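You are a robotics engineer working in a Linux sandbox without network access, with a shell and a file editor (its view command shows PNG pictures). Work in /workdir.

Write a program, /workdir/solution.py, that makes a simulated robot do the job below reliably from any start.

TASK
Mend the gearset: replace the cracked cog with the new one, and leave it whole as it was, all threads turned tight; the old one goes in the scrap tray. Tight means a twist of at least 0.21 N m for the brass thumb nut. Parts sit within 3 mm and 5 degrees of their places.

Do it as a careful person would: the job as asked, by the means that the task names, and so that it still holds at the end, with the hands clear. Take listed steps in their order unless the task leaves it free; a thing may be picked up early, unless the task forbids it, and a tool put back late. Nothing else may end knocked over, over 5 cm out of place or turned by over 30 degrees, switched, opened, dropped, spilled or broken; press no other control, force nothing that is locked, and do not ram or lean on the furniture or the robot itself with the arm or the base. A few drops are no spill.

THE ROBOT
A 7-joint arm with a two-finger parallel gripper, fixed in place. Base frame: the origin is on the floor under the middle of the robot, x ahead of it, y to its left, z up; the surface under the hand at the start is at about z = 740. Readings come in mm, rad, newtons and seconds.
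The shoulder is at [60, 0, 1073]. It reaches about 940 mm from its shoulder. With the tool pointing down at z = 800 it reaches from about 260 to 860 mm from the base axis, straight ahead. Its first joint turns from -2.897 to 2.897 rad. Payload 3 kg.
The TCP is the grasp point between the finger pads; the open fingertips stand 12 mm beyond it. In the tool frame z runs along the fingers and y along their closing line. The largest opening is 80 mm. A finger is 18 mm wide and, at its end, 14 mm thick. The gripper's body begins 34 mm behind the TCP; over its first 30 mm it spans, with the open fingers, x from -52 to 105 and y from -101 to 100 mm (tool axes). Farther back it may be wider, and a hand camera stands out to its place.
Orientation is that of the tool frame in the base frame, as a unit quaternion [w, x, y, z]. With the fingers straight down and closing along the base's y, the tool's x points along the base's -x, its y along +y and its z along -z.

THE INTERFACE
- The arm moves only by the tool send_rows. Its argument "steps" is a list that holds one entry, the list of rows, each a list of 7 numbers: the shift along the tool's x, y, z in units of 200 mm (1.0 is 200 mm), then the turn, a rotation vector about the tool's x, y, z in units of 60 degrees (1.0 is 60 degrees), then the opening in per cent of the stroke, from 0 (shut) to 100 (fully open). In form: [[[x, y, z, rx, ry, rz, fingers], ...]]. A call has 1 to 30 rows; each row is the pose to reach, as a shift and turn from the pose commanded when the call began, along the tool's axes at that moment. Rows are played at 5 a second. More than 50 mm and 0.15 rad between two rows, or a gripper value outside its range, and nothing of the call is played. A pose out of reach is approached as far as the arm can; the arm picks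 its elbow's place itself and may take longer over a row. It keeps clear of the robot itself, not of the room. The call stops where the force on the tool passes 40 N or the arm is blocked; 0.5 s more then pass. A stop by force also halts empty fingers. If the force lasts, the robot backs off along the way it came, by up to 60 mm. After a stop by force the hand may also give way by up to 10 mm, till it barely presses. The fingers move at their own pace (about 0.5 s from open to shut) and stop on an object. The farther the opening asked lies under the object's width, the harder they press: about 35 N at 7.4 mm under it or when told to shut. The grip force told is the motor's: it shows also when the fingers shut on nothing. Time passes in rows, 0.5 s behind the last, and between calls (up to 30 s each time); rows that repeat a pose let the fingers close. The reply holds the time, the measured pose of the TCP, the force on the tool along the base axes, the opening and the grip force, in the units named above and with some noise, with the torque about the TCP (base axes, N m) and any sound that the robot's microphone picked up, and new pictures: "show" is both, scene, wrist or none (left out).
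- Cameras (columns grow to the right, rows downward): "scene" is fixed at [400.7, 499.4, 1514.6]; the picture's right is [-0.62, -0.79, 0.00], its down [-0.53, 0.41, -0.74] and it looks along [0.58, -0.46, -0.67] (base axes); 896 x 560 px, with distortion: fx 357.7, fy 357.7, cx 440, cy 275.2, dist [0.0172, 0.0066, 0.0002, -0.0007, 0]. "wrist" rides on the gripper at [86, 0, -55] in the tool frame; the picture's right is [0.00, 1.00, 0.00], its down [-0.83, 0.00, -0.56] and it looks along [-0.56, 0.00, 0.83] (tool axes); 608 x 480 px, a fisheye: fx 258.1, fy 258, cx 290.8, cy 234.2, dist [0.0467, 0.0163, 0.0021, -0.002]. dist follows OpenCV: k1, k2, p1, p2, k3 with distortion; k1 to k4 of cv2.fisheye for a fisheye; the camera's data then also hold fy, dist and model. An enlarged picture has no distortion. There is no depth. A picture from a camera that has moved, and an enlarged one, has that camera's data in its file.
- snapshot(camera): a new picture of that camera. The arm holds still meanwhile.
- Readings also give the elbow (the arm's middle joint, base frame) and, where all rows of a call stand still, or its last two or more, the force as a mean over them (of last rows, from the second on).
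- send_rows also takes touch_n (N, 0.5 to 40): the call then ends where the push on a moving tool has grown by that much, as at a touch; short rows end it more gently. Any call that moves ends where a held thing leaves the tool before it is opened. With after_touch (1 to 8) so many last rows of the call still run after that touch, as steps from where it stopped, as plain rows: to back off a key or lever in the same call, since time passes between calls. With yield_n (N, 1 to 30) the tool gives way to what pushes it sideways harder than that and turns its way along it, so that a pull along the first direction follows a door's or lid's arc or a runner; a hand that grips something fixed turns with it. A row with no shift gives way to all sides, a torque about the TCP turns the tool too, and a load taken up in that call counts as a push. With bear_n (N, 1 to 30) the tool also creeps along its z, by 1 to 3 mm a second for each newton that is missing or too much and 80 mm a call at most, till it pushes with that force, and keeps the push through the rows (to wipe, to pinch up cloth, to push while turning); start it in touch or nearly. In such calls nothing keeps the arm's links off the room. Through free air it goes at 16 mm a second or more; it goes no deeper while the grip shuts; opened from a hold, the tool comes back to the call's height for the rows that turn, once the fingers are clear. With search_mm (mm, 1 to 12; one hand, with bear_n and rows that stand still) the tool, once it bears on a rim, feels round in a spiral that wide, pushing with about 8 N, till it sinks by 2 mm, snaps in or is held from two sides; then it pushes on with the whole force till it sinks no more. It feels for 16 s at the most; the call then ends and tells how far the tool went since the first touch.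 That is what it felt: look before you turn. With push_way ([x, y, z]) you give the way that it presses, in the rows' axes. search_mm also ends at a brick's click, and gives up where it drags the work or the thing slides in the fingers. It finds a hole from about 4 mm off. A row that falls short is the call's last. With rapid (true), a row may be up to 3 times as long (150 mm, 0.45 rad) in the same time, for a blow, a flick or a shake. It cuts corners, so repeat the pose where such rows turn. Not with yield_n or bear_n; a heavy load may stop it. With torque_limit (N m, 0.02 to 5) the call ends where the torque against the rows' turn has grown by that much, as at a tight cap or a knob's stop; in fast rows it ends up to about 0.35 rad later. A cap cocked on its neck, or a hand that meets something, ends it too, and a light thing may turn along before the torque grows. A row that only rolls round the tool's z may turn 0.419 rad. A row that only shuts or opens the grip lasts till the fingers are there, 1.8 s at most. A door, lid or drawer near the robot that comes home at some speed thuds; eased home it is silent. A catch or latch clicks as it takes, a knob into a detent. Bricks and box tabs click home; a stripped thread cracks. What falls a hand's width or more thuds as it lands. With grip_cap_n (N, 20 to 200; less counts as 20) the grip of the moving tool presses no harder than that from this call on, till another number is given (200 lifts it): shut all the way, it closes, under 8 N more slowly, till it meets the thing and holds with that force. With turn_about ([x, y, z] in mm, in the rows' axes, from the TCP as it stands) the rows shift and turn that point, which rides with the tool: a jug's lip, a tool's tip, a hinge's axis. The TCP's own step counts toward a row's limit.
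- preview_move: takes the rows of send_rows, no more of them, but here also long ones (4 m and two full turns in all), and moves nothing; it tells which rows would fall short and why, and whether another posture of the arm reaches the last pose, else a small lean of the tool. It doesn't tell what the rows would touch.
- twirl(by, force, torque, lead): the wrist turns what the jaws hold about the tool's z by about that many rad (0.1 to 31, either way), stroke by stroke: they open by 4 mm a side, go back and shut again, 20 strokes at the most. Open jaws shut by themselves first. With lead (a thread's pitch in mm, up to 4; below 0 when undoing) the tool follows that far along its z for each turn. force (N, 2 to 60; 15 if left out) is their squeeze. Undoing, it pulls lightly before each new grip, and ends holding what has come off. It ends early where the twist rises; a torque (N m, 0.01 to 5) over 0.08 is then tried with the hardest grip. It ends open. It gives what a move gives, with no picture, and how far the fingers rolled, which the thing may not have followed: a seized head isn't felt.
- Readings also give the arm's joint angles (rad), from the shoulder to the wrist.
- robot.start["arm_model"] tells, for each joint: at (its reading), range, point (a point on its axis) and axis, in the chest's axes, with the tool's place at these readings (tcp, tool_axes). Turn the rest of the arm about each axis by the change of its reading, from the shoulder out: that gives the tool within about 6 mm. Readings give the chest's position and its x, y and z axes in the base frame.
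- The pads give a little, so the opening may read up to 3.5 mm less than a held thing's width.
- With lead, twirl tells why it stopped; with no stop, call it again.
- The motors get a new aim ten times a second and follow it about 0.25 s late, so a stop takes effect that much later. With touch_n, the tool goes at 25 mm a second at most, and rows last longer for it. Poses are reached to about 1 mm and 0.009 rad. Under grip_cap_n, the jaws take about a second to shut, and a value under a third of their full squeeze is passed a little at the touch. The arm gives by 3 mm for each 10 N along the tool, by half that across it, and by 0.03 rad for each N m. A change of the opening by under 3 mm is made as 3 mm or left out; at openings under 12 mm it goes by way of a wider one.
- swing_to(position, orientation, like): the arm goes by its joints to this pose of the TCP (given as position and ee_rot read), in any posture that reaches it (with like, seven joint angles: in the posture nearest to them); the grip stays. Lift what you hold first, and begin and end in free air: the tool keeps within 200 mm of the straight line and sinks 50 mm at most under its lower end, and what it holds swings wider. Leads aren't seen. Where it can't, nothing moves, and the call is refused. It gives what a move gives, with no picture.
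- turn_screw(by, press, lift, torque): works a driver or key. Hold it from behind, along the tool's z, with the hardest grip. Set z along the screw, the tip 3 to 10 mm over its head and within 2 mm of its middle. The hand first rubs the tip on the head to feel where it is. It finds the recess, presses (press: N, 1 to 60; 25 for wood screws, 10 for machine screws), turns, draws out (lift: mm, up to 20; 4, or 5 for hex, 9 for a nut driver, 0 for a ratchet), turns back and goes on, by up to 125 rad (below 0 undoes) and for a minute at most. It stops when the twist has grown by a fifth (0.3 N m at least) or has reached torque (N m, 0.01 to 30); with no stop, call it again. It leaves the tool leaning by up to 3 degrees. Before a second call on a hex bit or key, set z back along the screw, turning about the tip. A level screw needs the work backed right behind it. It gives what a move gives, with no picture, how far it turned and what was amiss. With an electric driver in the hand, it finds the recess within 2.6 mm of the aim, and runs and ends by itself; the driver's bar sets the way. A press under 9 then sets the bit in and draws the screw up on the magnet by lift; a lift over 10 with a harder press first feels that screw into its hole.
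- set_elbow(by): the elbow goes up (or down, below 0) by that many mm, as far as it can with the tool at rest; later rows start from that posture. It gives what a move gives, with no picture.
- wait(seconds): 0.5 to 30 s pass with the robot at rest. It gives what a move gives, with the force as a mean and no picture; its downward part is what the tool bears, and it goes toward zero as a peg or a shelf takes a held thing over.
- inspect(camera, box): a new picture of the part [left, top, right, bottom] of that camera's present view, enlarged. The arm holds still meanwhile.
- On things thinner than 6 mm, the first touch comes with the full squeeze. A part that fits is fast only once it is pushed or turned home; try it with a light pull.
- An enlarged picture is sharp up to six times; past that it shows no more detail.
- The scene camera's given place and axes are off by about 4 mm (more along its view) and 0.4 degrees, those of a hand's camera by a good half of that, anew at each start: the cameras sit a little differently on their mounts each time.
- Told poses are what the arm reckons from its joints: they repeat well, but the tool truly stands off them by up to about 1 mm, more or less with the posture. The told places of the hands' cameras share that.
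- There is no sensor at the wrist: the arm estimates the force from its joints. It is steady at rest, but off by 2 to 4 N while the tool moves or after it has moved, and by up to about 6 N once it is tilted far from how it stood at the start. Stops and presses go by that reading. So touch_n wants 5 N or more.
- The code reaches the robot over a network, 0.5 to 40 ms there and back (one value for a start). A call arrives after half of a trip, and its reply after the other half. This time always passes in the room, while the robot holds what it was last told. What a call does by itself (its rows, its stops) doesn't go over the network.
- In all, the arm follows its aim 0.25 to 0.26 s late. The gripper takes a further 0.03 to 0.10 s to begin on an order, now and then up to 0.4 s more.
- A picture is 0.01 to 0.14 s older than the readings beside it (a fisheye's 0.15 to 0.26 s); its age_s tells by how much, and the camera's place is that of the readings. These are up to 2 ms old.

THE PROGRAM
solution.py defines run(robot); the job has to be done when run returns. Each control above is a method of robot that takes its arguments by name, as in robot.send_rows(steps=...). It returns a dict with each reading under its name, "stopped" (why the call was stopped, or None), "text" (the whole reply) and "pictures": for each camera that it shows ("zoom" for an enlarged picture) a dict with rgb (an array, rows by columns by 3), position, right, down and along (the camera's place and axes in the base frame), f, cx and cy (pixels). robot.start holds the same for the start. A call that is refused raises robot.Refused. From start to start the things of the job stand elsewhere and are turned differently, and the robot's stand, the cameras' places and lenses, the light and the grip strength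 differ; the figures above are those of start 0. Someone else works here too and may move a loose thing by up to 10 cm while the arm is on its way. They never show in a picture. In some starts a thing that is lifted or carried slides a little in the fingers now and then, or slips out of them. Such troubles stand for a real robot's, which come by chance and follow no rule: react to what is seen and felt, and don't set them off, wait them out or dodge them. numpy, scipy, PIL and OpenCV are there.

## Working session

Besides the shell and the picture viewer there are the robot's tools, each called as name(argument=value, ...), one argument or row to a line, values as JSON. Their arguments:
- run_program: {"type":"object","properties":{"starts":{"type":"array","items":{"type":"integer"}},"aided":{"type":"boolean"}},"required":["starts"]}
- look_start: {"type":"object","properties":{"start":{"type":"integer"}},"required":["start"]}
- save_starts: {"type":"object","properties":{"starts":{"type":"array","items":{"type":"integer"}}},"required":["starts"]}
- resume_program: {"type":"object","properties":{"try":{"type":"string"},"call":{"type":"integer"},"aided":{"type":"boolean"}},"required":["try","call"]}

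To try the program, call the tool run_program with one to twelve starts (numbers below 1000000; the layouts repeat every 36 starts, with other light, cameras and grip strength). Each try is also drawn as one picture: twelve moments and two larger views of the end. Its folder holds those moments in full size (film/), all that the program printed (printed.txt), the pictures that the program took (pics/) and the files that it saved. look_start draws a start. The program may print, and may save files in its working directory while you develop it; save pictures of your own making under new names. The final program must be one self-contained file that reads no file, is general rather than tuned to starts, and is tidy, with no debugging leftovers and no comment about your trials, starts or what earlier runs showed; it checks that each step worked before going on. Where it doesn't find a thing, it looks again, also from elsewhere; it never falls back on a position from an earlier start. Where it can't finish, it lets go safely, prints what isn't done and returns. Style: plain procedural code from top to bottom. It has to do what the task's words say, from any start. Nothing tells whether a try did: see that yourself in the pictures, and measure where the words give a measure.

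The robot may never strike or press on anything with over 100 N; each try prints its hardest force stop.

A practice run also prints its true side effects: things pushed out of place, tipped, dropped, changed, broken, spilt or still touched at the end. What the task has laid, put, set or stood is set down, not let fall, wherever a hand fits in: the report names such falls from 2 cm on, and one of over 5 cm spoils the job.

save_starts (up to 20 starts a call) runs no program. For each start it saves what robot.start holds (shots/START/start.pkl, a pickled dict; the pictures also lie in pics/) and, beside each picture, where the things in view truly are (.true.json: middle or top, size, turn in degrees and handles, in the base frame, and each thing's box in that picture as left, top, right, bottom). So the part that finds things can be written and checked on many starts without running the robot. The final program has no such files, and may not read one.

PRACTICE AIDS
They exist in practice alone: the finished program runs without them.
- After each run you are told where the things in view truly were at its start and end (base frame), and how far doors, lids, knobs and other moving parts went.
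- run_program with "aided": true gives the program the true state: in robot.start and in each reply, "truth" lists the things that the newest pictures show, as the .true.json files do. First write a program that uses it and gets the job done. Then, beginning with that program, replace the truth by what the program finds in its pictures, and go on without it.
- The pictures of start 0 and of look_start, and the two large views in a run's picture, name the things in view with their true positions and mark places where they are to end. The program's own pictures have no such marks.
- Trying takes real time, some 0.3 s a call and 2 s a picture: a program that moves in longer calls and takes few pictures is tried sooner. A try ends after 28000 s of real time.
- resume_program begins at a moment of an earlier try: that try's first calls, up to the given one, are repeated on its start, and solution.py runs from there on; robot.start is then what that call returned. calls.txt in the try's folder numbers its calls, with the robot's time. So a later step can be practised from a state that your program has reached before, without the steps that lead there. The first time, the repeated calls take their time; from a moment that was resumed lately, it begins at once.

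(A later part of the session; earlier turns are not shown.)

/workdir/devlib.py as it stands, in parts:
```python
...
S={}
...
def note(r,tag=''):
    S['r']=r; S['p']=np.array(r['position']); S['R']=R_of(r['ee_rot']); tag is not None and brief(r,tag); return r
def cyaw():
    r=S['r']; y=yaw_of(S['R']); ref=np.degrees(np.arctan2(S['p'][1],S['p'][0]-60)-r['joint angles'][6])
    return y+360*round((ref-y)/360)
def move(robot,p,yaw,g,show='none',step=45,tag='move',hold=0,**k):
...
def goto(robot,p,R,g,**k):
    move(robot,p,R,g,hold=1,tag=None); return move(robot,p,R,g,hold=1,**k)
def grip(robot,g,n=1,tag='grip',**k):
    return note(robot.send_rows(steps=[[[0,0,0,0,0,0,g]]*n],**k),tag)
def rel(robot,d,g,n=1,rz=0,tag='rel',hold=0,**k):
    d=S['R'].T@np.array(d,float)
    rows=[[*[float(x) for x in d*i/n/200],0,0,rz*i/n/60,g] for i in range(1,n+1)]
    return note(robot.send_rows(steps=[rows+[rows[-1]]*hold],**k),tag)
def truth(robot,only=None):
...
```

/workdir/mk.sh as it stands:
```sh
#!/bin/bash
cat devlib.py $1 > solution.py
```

resume_program(
  try="runs/009_start0",
  call=199,
  aided=true,
)

```text
start 0: the program ran to its end; ended at 787 s after 46 calls; force stops 0; side effects: none; picture: runs/010_start0/film.png
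truly, at the start (base frame, mm): ring gear middle [635.0, 95.0, 762.0], turned -90.0 degrees; sun gear middle [635.0, 95.0, 792.0], turned -90.0 degrees; cog middle [440.0, 137.0, 756.0], turned -131.0 degrees; cog middle [657.0, 57.0, 770.0], turned -60.0 degrees; cog middle [657.0, 133.0, 770.0], turned 60.0 degrees; clear guard middle [635.0, 95.0, 801.0], turned -90.0 degrees; brass thumb nut middle [635.0, 199.0, 803.0], turned -90.0 degrees; brass thumb nut middle [635.0, -9.0, 803.0], turned -90.0 degrees; red hand knob middle [635.0, 95.0, 823.0], turned -90.0 degrees; cracked cog middle [591.0, 95.0, 770.0], turned 180.0 degrees; scrap tray top [641.0, -261.0, 744.0], turned -73.0 degrees; scrap tray middle [641.0, -261.0, 755.0], turned -73.0 degrees; leaflet middle [858.0, 73.0, 873.0], turned -91.0 degrees
truly, at the end (base frame, mm): ring gear middle [635.0, 95.0, 762.0], turned -90.0 degrees; sun gear middle [635.0, 95.0, 793.0], turned -90.0 degrees; cog middle [436.0, 137.0, 756.0], turned -118.0 degrees; cog middle [657.0, 57.0, 770.0], turned -60.0 degrees; cog middle [657.0, 133.0, 770.0], turned 60.0 degrees; clear guard middle [634.0, 95.0, 801.0], turned -90.0 degrees; brass thumb nut middle [480.0, 40.0, 748.0], turned 88.0 degrees; brass thumb nut middle [635.0, -9.0, 803.0], turned 75.0 degrees; red hand knob middle [481.0, -31.0, 748.0], turned -83.0 degrees; leaflet middle [858.0, 73.0, 873.0], turned -91.0 degrees; scrap tray middle [641.0, -261.0, 755.0], turned -73.0 degrees
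stop=stopped in row 22: the force on the tool changed by as much as was ask 
   TRUTH clear guard [634, 95, 802] y-90 t0
grip       t=610.6 p=[635.7  95.2 808.8] yaw=0.1 z=[0. 0.] F=[-0.8 -1.3  0.6] M=[-0.03 -0.08  0.08] w=55.7 gf=0.0 stop= 
rel        t=611.7 p=[634.3  94.7 878.3] yaw=-0.0 z=[0.23 0.11] F=[-1.2 -1.1 -0.1] M=[-0.07 -0.3  -0.1 ] w=55.7 gf=0.0 stop= 
   TRUTH clear guard [634, 95, 801] y-90 t0
grip       t=619.9 p=[479.6 -98.6 753.3] yaw=-0.0 z=[-0.46  0.  ] F=[0.5 0.1 0.8] M=[0.02 0.13 0.04] w=28.7 gf=34.6 stop= 
move       t=623.3 p=[479.1 -98.8 870.5] yaw=-0.0 z=[0.23 0.11] F=[-1.2  1.   1.3] M=[-0.1  -0.1  -0.14] w=28.7 gf=35.0 stop= 
move       t=625.7 p=[635.4  -9.  870.2] yaw=-0.1 z=[-0.46  0.12] F=[-1.2 -0.4 -0.3] M=[ 0.03 -0.25  0.02] w=28.4 gf=33.8 stop= 
move       t=627.6 p=[634.7  -8.8 825.9] yaw=0.5 z=[ 0.   -0.34] F=[-2.  -0.5 -1.9] M=[-0.03 -0.3  -0.05] w=28.4 gf=34.3 stop= 
move       t=630.2 p=[635.   -9.4 816.9] yaw=-0.1 z=[0.   0.11] F=[ 0.1 -0.3  0.5] M=[-0.15  0.05  0.03] w=28.4 gf=33.8 stop=stopped in row 11: the force on the tool changed by as much as was ask 
   TRUTH brass thumb nut [480, 40, 748] y88 t0; brass thumb nut [635, -9, 810] y101 t0
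twirl      t=693.7 p=[635.   -9.8 814.1] yaw=-140.4 z=[0.28 0.22] F=[ 1.2 -1.3 -0.2] M=[-0.12  0.16 -0.05] w=44.1 gf=0.0 stop= fingers rolled: 18.151 | strokes: 7
   TRUTH brass thumb nut [480, 40, 748] y88 t0; brass thumb nut [635, -9, 807] y144 t0
twirl      t=753.8 p=[635.3  -9.3 811.7] yaw=-140.8 z=[ 0.76 -0.09] F=[ 0.5 -1.4  0.4] M=[ 0.2  -0.01  0.03] w=44.1 gf=0.1 stop= fingers rolled: 15.708 | strokes: 6
   TRUTH brass thumb nut [480, 40, 748] y88 t0; brass thumb nut [635, -9, 804] y-36 t0
twirl      t=787.2 p=[635.   -9.8 810.6] yaw=30.3 z=[0.77 0.21] F=[-0.3 -0.1 -0.2] M=[ 0.    0.07 -0.09] w=44.1 gf=0.1 stop=the twist at the wrist rose to the torque asked for fingers rolled: 4.084 | strokes: 4
   TRUTH brass thumb nut [480, 40, 748] y88 t0; brass thumb nut [635, -9, 803] y75 t0
time_s: 787.2
position: [635.0, -9.8, 810.6]
ee_rot: [0.007, -0.261, 0.965, 0.0]
force: [-0.3, -0.1, -0.2]
mean force: [-0.3, -0.15, -0.23]
moment: [0.0, 0.07, -0.09]
gripper_width: 44.1
gripper_force: 0.1
joint angles: [-0.072, 0.501, 0.052, 2.128, -0.044, 0.499, -0.515]
elbow: [283.9, -12.0, 1309.9]
chest position: [-0.1, -0.0, 1073.0]
chest axes: [[1.0, 0.0, 0.0], [0.0, 1.0, 0.0], [0.0, 0.0, 1.0]]
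fingers rolled: 4.084
strokes: 4
stopped: the twist at the wrist rose to the torque asked for
```

```bash
cd /workdir; cut -c1-150 runs/010_start0/printed.txt | head -9; tail -1 runs/010_start0/calls.txt
cat > e6.py <<'E'
def take(robot,xy,z,yaw,g,up=870):
    for k in range(3):
        goto(robot,[*xy,up],yaw,g,tag=None)
        goto(robot,[*xy,z+10],yaw,g,tag=None)
        move(robot,[*xy,z],yaw,g,step=2,touch_n=7,tag=None)
        grip(robot,0,n=3)
        rel(robot,[0,0,30],0,n=6,tag=None)
        r=move(robot,[*xy,up],yaw,0,step=15)
        if r['gripper_width']>10: return
def nutyaw(robot):
    T=robot.snapshot(camera='wrist')['truth']; T=T['things'] if isinstance(T,dict) else T
    return [t['yaw'] for t in T if 'nut' in t['name'] and t['centre'][2]>790]
def run(robot):
    note(robot.start); truth(robot)
    C=np.array([635,95.]); K=np.array([591,95.])
    y=cyaw()
    goto(robot,[635,-9,809],y,55)
    grip(robot,0,n=3)
    for i in range(45):
        r=rel(robot,[0,0,0],0,rz=1.5,hold=2,tag=None); print(i,round(cyaw(),1),r['moment'],r['gripper_width'],nutyaw(robot) if i%3==0 else '', 'heard' in r['text'] and r['text'].split('heard')[1])
    grip(robot,55,n=3); rel(robot,[0,0,70],55,n=3)
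    take(robot,[481,-31],753,0,90)
    goto(robot,[*C,880],0,0)
    goto(robot,[*C,850],0,0)
    move(robot,[*C,820],0,0,step=2,touch_n=6); truth(robot,['knob'])
    for i in range(12):
        r=rel(robot,[0,0,-1.5],0,hold=2)
        if r['force'][2]>25 or r['stopped']: break
    truth(robot,['knob'])
E
./mk.sh e6.py
```

```text
           t=587.0 p=[590.9  93.7 871.3] yaw=34.9 z=[-0.04 -0.25] F=[-0.2 -0.7 -0.6] M=[ 0.   -0.1  -0.09] w=40.0 gf=0.1 stop= taken
grip       t=595.1 p=[471.  340.  758.9] yaw=0.9 z=[0. 0.] F=[-0.6  0.7  2.1] M=[0.1  0.   0.12] w=37.7 gf=34.9 stop= 
move       t=598.8 p=[469.5 340.  880. ] yaw=0.9 z=[0. 0.] F=[-0.4 -0.1 -2.3] M=[-0.12 -0.11 -0.09] w=37.7 gf=35.3 stop= 
   TRUTH clear guard [468, 340, 873] y-89 t0
move       t=602.0 p=[635.3  95.4 879.8] yaw=0.0 z=[-0.11  0.11] F=[ 0.1 -1.1  0.3] M=[0.   0.04 0.05] w=37.7 gf=34.8 stop= 
move       t=604.0 p=[635.   94.7 849.7] yaw=0.1 z=[-0.23  0.11] F=[ 0.2 -0.9 -2.1] M=[-0.03 -0.01 -0.07] w=37.7 gf=35.0 stop= 
move       t=609.4 p=[635.7  95.2 808.8] yaw=0.1 z=[0. 0.] F=[ 0.2 -1.8  0.1] M=[ 0.07 -0.06  0.06] w=37.7 gf=35.5 stop=stopped in row 22: the force o
   TRUTH clear guard [634, 95, 802] y-90 t0
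grip       t=610.6 p=[635.7  95.2 808.8] yaw=0.1 z=[0. 0.] F=[-0.8 -1.3  0.6] M=[-0.03 -0.08  0.08] w=55.7 gf=0.0 stop= 
245 787.2 s snapshot
```

resume_program(
  try="runs/010_start0",
  call=245,
  aided=true,
)

```text
start 0: the program ran to its end; ended at 884 s after 101 calls; force stops 0; side effects: planet wheel is still touched; picture: runs/011_start0/film.png
truly, at the start (base frame, mm): ring gear middle [635.0, 95.0, 762.0], turned -90.0 degrees; sun gear middle [635.0, 95.0, 792.0], turned -90.0 degrees; cog middle [440.0, 137.0, 756.0], turned -131.0 degrees; cog middle [657.0, 57.0, 770.0], turned -60.0 degrees; cog middle [657.0, 133.0, 770.0], turned 60.0 degrees; clear guard middle [635.0, 95.0, 801.0], turned -90.0 degrees; brass thumb nut middle [635.0, 199.0, 803.0], turned -90.0 degrees; brass thumb nut middle [635.0, -9.0, 803.0], turned -90.0 degrees; red hand knob middle [635.0, 95.0, 823.0], turned -90.0 degrees; cracked cog middle [591.0, 95.0, 770.0], turned 180.0 degrees; scrap tray top [641.0, -261.0, 744.0], turned -73.0 degrees; scrap tray middle [641.0, -261.0, 755.0], turned -73.0 degrees; leaflet middle [858.0, 73.0, 873.0], turned -91.0 degrees
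truly, at the end (base frame, mm): ring gear middle [635.0, 95.0, 762.0], turned -90.0 degrees; sun gear middle [635.0, 95.0, 792.0], turned -90.0 degrees; cog middle [436.0, 137.0, 756.0], turned -118.0 degrees; cog middle [657.0, 57.0, 770.0], turned -60.0 degrees; cog middle [657.0, 133.0, 770.0], turned 60.0 degrees; clear guard middle [634.0, 95.0, 801.0], turned -90.0 degrees; brass thumb nut middle [490.0, 128.0, 748.0], turned 85.0 degrees; brass thumb nut middle [635.0, -9.0, 803.0], turned 60.0 degrees; red hand knob middle [635.0, 95.0, 823.0], turned -72.0 degrees; cracked cog middle [643.0, -260.0, 760.0], turned 146.0 degrees; scrap tray top [641.0, -261.0, 744.0], turned -73.0 degrees; leaflet middle [858.0, 73.0, 873.0], turned -91.0 degrees; scrap tray middle [641.0, -261.0, 755.0], turned -73.0 degrees
5 809.4] yaw=-45.5 z=[-0.27  0.24] F=[-0.1 -0.3 -0.3] M=[-0.02 -0.15 -0.04] w=44.1 gf=0.0 stop= 
rel        t=843.8 p=[634.2  -7.8 878.2] yaw=-45.5 z=[-0.42  0.18] F=[-1.6 -0.5 -0.3] M=[-0.05 -0.04 -0.02] w=44.1 gf=0.0 stop= 
grip       t=852.0 p=[481.  -30.8 752.7] yaw=0.0 z=[ 0.11 -0.11] F=[ 1.2 -1.8  0.8] M=[0.25 0.13 0.06] w=50.2 gf=35.4 stop= 
move       t=855.6 p=[480.9 -31.3 870.6] yaw=0.1 z=[ 0.11 -0.11] F=[-0.5 -1.2  1. ] M=[ 0.12  0.05 -0.04] w=0.0 gf=14.3 stop=stopped in row 6: the held thing left the tool; the commanded pose is  heard: thud
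grip       t=862.7 p=[480.5 -31.2 752.6] yaw=0.0 z=[ 0.11 -0.11] F=[-0.5 -0.2 -0.9] M=[-0.04 -0.16  0.1 ] w=49.6 gf=34.5 stop= 
move       t=866.1 p=[481.6 -31.5 870. ] yaw=0.0 z=[-0.23  0.23] F=[ 0.7 -1.1 -1.9] M=[0.15 0.07 0.  ] w=49.6 gf=35.4 stop= 
move       t=868.8 p=[635.1  94.8 880.6] yaw=-0.1 z=[ 0.23 -0.11] F=[-1.  -1.   1.5] M=[-0.01 -0.13  0.07] w=49.6 gf=34.7 stop= 
move       t=870.6 p=[635.7  94.8 849.8] yaw=0.3 z=[-0.46 -0.12] F=[-0.5 -2.1 -0.7] M=[0.04 0.   0.13] w=49.6 gf=35.3 stop= 
move       t=873.6 p=[635.   94.3 828.6] yaw=-0.1 z=[ 0.34 -0.11] F=[ 1.5 -0.7  0.6] M=[0.05 0.29 0.04] w=49.6 gf=35.0 stop=stopped in row 13: the force on the tool changed by as much as was ask 
   TRUTH red hand knob [635, 95, 824] y-72 t0
rel        t=874.8 p=[635.1  94.3 828.5] yaw=-0.1 z=[ 0.23 -0.11] F=[ 1.8 -0.7  3.2] M=[0.04 0.32 0.03] w=49.6 gf=35.6 stop= 
rel        t=875.9 p=[635.2  94.4 828.5] yaw=-0.1 z=[ 0.34 -0.11] F=[ 0.3 -0.8  7.4] M=[0.03 0.35 0.03] w=49.6 gf=35.6 stop= 
rel        t=877.0 p=[635.3  94.5 828.4] yaw=-0.1 z=[ 0.34 -0.11] F=[-1.  -1.1  9.8] M=[0.03 0.37 0.04] w=49.6 gf=35.3 stop= 
rel        t=878.1 p=[635.3  94.5 828.4] yaw=-0.1 z=[ 0.34 -0.11] F=[-3.  -1.5 14. ] M=[0.03 0.4  0.04] w=49.6 gf=34.6 stop= 
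rel        t=879.2 p=[635.3  94.5 828.3] yaw=-0.1 z=[ 0.34 -0.11] F=[-4.  -1.6 16.3] M=[0.03 0.41 0.04] w=49.6 gf=35.0 stop= 
rel        t=880.4 p=[635.3  94.6 828.2] yaw=-0.1 z=[ 0.34 -0.  ] F=[-5.8 -1.9 20.4] M=[0.01 0.4  0.05] w=49.6 gf=35.2 stop= 
rel        t=881.5 p=[635.1  94.8 827.1] yaw=0.0 z=[ 0.34 -0.11] F=[-6.8 -1.2 20.8] M=[-0.05  0.42  0.03] w=49.6 gf=34.8 stop= heard: snap
rel        t=882.6 p=[635.1  94.8 827. ] yaw=-0.0 z=[0.46 0.  ] F=[-7.8 -1.9 24.5] M=[-0.04  0.43  0.05] w=49.6 gf=34.5 stop= 
rel        t=883.7 p=[635.1  94.8 827. ] yaw=-0.0 z=[0.57 0.11] F=[-6.5 -0.4 26.1] M=[0.   0.4  0.07] w=49.6 gf=34.8 stop= 
   TRUTH red hand knob [635, 95, 823] y-72 t0
```

```bash
cd /workdir; cut -c1-250 runs/011_start0/printed.txt | head -50
```

```text
           t=787.8 p=[635.   -9.6 810.3] yaw=22.1 z=[0.23 0.04] F=[ 2.2  0.1 -0.8] M=[-0.15  0.14  0.01] w=45.2 gf=0.1 stop= taken
   TRUTH brass thumb nut [480, 40, 748] y88 t0; brass thumb nut [635, -9, 803] y67 t0; clear guard [634, 95, 801] y-90 t0; cog [436, 137, 756] y-118 t0; cog [657, 133, 770] y60 t0; cog [657, 57, 770] y-60 t0; cracked cog [643, -260, 760] y146 t0; lea
move       t=789.7 p=[635.3  -8.3 809.5] yaw=22.1 z=[-0.45 -0.09] F=[ 2.1 -0.2  1.5] M=[-0.13  0.2  -0.01] w=45.2 gf=0.2 stop= 
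grip       t=791.0 p=[635.5  -9.4 808.9] yaw=22.1 z=[-0.45 -0.09] F=[ 2.9 -3.4  1.4] M=[ 0.2   0.22 -0.04] w=28.1 gf=35.4 stop= 
0 21.0 [0.3, 0.23, 0.24] 28.1 [67.0] False
1 19.9 [0.3, 0.22, 0.41] 28.1  False
2 18.3 [-0.34, 0.04, 0.22] 28.1  False
3 16.9 [0.14, -0.05, 0.52] 28.1 [64.0] False
4 15.3 [-0.11, -0.04, 0.22] 28.1  False
5 13.7 [0.12, -0.14, 0.5] 28.4  False
6 12.0 [-0.25, -0.09, 0.09] 28.4 [63.0] False
7 10.6 [0.06, 0.07, 0.29] 28.4  False
8 9.2 [-0.17, 0.02, 0.34] 28.7  False
9 7.3 [0.18, 0.08, 0.17] 28.7 [63.0] False
10 6.0 [0.15, 0.09, -0.06] 28.7  False
11 4.1 [-0.35, -0.09, -0.04] 28.7  False
12 2.7 [-0.51, -0.06, 0.11] 28.7 [63.0] False
13 1.5 [-0.59, 0.03, 0.17] 28.7  False
14 -0.3 [0.13, 0.0, 0.22] 28.7  False
15 -1.8 [-0.21, -0.09, 0.18] 28.7 [62.0] False
16 -3.3 [-0.26, -0.06, 0.01] 28.7  False
17 -4.9 [-0.17, -0.12, -0.19] 28.4  False
18 -6.5 [0.06, -0.05, 0.05] 28.4 [62.0] False
19 -8.0 [-0.25, 0.03, -0.19] 28.4  False
20 -9.5 [-0.09, 0.09, -0.19] 28.1  False
21 -10.9 [-0.11, 0.0, -0.18] 28.1 [62.0] False
22 -12.2 [0.41, -0.1, 0.21] 28.1  False
23 -13.4 [0.38, -0.22, 0.3] 28.1  False
24 -14.8 [0.38, -0.12, 0.39] 28.1 [62.0] False
25 -16.4 [-0.11, 0.17, 0.51] 28.1  False
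26 -17.9 [-0.11, 0.12, 0.25] 28.4  False
27 -19.3 [-0.21, 0.05, 0.31] 28.4 [61.0] False
28 -21.0 [0.28, -0.07, 0.3] 28.4  False
29 -22.6 [-0.04, 0.08, 0.3] 28.7  False
30 -23.8 [0.33, -0.07, 0.21] 28.7 [61.0] False
31 -25.5 [-0.07, 0.09, 0.26] 28.7  False
32 -27.2 [-0.17, 0.06, 0.14] 28.7  False
33 -28.4 [0.09, -0.03, 0.26] 28.7 [61.0] False
34 -30.1 [0.28, -0.06, 0.22] 28.7  False
35 -31.4 [0.4, -0.22, 0.12] 28.7  False
36 -33.4 [0.06, -0.14, 0.09] 28.7 [60.0] False
37 -34.8 [-0.27, -0.05, 0.05] 28.7  False
38 -36.4 [0.17, -0.29, 0.11] 28.7  False
39 -37.9 [-0.09, -0.23, -0.14] 28.4 [60.0] False
40 -39.4 [-0.07, -0.26, -0.05] 28.4  False
41 -40.9 [-0.1, -0.01, -0.12] 28.4  False
42 -42.3 [0.42, -0.24, -0.04] 28.1 [60.0] False
43 -43.9 [-0.07, -0.01, -0.02] 28.1  False
44 -45.1 [0.34, -0.39, 0.14] 28.1  False
grip       t=842.7 p=[635.6  -8.5 809.4] yaw=-45.5 z=[-0.27  0.24] F=[-0.1 -0.3 -0.3] M=[-0.02 -0.15 -0.04] w=44.1 gf=0.0 stop= 
```

```bash
cd /workdir && cat > reach.py <<'E'
import json,pickle,numpy as np
for s in range(36):
    d=pickle.load(open(f'shots/{s}/start.pkl','rb'))
    th={}
    for c in ('scene','wrist'):
        for t in json.load(open(f'shots/{s}/pics/000_{c}.true.json'))['things']:
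            if 'centre' in t: th[(t['name'],tuple(t['centre']))]=t
    sh=np.array(d['arm_model']['point'][0])+d['chest position']
    g=[t for k,t in th.items() if k[0]=='ring gear'][0]; C=np.array(g['centre'][:2]); a=np.radians(g['yaw']); ex=np.array([np.cos(a),np.sin(a)]); ey=np.array([-ex[1],ex[0]])
    o=f"{s:2d} sh={sh.round()} "
    for k,t in sorted(th.items()):
        p=np.array(t['centre'])
        if k[0] in('brass thumb nut','scrap tray','leaflet') or (k[0]=='cog' and p[2]<760):
            o+=f"{k[0][:5]} r={np.linalg.norm(p[:2]-sh[:2]):.0f}"+(f" G({(p[:2]-C)@ex:.0f},{(p[:2]-C)@ey:.0f}) " if 'nut' not in k[0] else ' ')
    w=d['pictures']['wrist']; sc=d['pictures']['scene']
    print(o, 'f',w['f'],w['cx'],w['cy'],sc['f'])
E
python3 reach.py
```

```text
 0 sh=[  60.    0. 1073.] brass r=575 brass r=609 cog r=404 G(-42,-195) leafl r=801 G(22,223) scrap r=637 G(356,6)  f 258.1 290.8 234.2 357.7
 1 sh=[  60.    0. 1073.] brass r=626 brass r=673 cog r=800 G(-212,91)  f 258.1 290.8 234.2 399.6
 2 sh=[  60.   -0. 1073.] brass r=641 brass r=716 cog r=619 G(-164,-161)  f 258.1 290.8 234.2 357.1
 3 sh=[  60.    0. 1073.] brass r=626 brass r=673 cog r=767 G(-283,11) scrap r=687 G(275,50)  f 258.1 290.8 234.2 382.2
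 4 sh=[  60.   -0. 1073.] brass r=576 brass r=627 cog r=494 G(-128,-163)  f 258.1 290.8 234.2 346.6
 5 sh=[  60.    0. 1073.] brass r=752 brass r=698 cog r=737 G(-266,-112) scrap r=662 G(225,-31)  f 258.1 290.8 234.2 402.7
 6 sh=[  60.    0. 1073.] brass r=625 brass r=656 cog r=759 G(-308,18)  f 258.1 290.8 234.2 332.6
 7 sh=[  60.   -0. 1073.] brass r=625 brass r=656 cog r=778 G(-229,82) scrap r=632 G(289,-24)  f 258.1 290.8 234.2 314.0
 8 sh=[  60.   -0. 1073.] brass r=625 brass r=674 cog r=795 G(-257,-59) leafl r=417 G(-32,248)  f 258.1 290.8 234.2 404.6
 9 sh=[  60.    0. 1073.] brass r=796 brass r=717 cog r=663 G(-208,-252)  f 258.1 290.8 234.2 323.3
10 sh=[  60.    0. 1073.] brass r=798 brass r=747 cog r=637 G(-13,-139)  f 258.1 290.8 234.2 300.7
11 sh=[  60.    0. 1073.] brass r=631 brass r=693 cog r=533 G(-93,-176)  f 258.1 290.8 234.2 401.5
12 sh=[  60.   -0. 1073.] brass r=752 brass r=698 cog r=707 G(-221,-115)  f 258.1 290.8 234.2 300.7
13 sh=[  60.   -0. 1073.] brass r=576 brass r=627 cog r=676 G(-194,10)  f 258.1 290.8 234.2 351.5
14 sh=[  60.   -0. 1073.] brass r=733 brass r=693 cog r=796 G(-256,-1)  f 258.1 290.8 234.2 342.4
15 sh=[  60.    0. 1073.] brass r=641 brass r=716 cog r=685 G(-291,-199)  f 258.1 290.8 234.2 335.7
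16 sh=[  60.    0. 1073.] brass r=678 brass r=746 cog r=743 G(-267,117) leafl r=491 G(9,229)  f 258.1 290.8 234.2 384.7
17 sh=[  60.    0. 1073.] brass r=772 brass r=705 cog r=846 G(-354,-88)  f 258.1 290.8 234.2 300.7
18 sh=[  60.    0. 1073.] brass r=641 brass r=716 cog r=810 G(-217,40) scrap r=759 G(289,132)  f 258.1 290.8 234.2 359.8
19 sh=[  60.    0. 1073.] brass r=781 brass r=743 cog r=515 G(105,-228)  f 258.1 290.8 234.2 388.0
20 sh=[  60.    0. 1073.] brass r=592 brass r=672 cog r=688 G(-234,-81)  f 258.1 290.8 234.2 409.5
21 sh=[  60.   -0. 1073.] brass r=681 brass r=738 cog r=648 G(-176,-144)  f 258.1 290.8 234.2 382.6
22 sh=[  60.    0. 1073.] brass r=592 brass r=673 cog r=740 G(-271,-44)  f 258.1 290.8 234.2 412.7
23 sh=[  60.    0. 1073.] brass r=592 brass r=673 cog r=567 G(-145,-164)  f 258.1 290.8 234.2 448.4
24 sh=[  60.    0. 1073.] brass r=734 brass r=693 cog r=727 G(-209,-53)  f 258.1 290.8 234.2 368.6
25 sh=[  60.    0. 1073.] brass r=626 brass r=673 cog r=539 G(-89,-140)  f 258.1 290.8 234.2 468.5
26 sh=[  60.    0. 1073.] brass r=772 brass r=705 cog r=827 G(-284,-51)  f 258.1 290.8 234.2 300.7
27 sh=[  60.    0. 1073.] brass r=796 brass r=716 cog r=810 G(-204,-49) scrap r=712 G(290,20)  f 258.1 290.8 234.2 328.7
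28 sh=[  60.    0. 1073.] brass r=772 brass r=705 cog r=806 G(-215,-25)  f 258.1 290.8 234.2 381.2
29 sh=[  60.    0. 1073.] brass r=575 brass r=608 cog r=577 G(-206,-83)  f 258.1 290.8 234.2 347.0
30 sh=[  60.    0. 1073.] brass r=641 brass r=716 cog r=783 G(-205,15)  f 258.1 290.8 234.2 376.7
31 sh=[  60.   -0. 1073.] brass r=798 brass r=747 cog r=742 G(-168,-92)  f 258.1 290.8 234.2 382.2
32 sh=[  60.    0. 1073.] brass r=626 brass r=673 cog r=720 G(-288,-49) scrap r=574 G(220,-56)  f 258.1 290.8 234.2 337.3
33 sh=[  60.   -0. 1073.] brass r=575 brass r=609 cog r=520 G(-150,-117)  f 258.1 290.8 234.2 339.2
34 sh=[  60.    0. 1073.] brass r=797 brass r=747 cog r=535 G(74,-221)  f 258.1 290.8 234.2 346.2
35 sh=[  60.    0. 1073.] brass r=631 brass r=693 cog r=524 G(-157,-237)  f 258.1 290.8 234.2 365.0
```

```bash
cd /workdir && cat > e7.py <<'E'
def lim(p,rmax):
    p=np.array(p,float); d=p[:2]-[60,0]; r=np.linalg.norm(d)
    if r>rmax: p[:2]=np.array([60,0])+d*rmax/r
    return p
def run(robot):
    note(robot.start)
    T=robot.start['truth']; T=T['things'] if isinstance(T,dict) else T
    g=[t for t in T if t['name'] in('ring gear','red hand knob')][0]; C=np.array(g['centre'][:2])
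    az=np.degrees(np.arctan2(C[1],C[0]-60))
    move(robot,[*S['p'][:2],1090],cyaw(),100,tag=None)
    H=lim([*C,1090],690)
    for y in (az,az+120):
        move(robot,H,y,100,hold=1,show='wrist')
    for z,y in ((930,az+180),(930,az+90),(930,az),(930,az-90),(880,az)):
        move(robot,[*C,z],cyaw(),100,tag=None)
        r=move(robot,[*C,z],y,100,hold=1,show='wrist')
        robot.inspect(camera='wrist',box=[110,10,470,340])
E
./mk.sh e7.py
```

```text
(no output)
```

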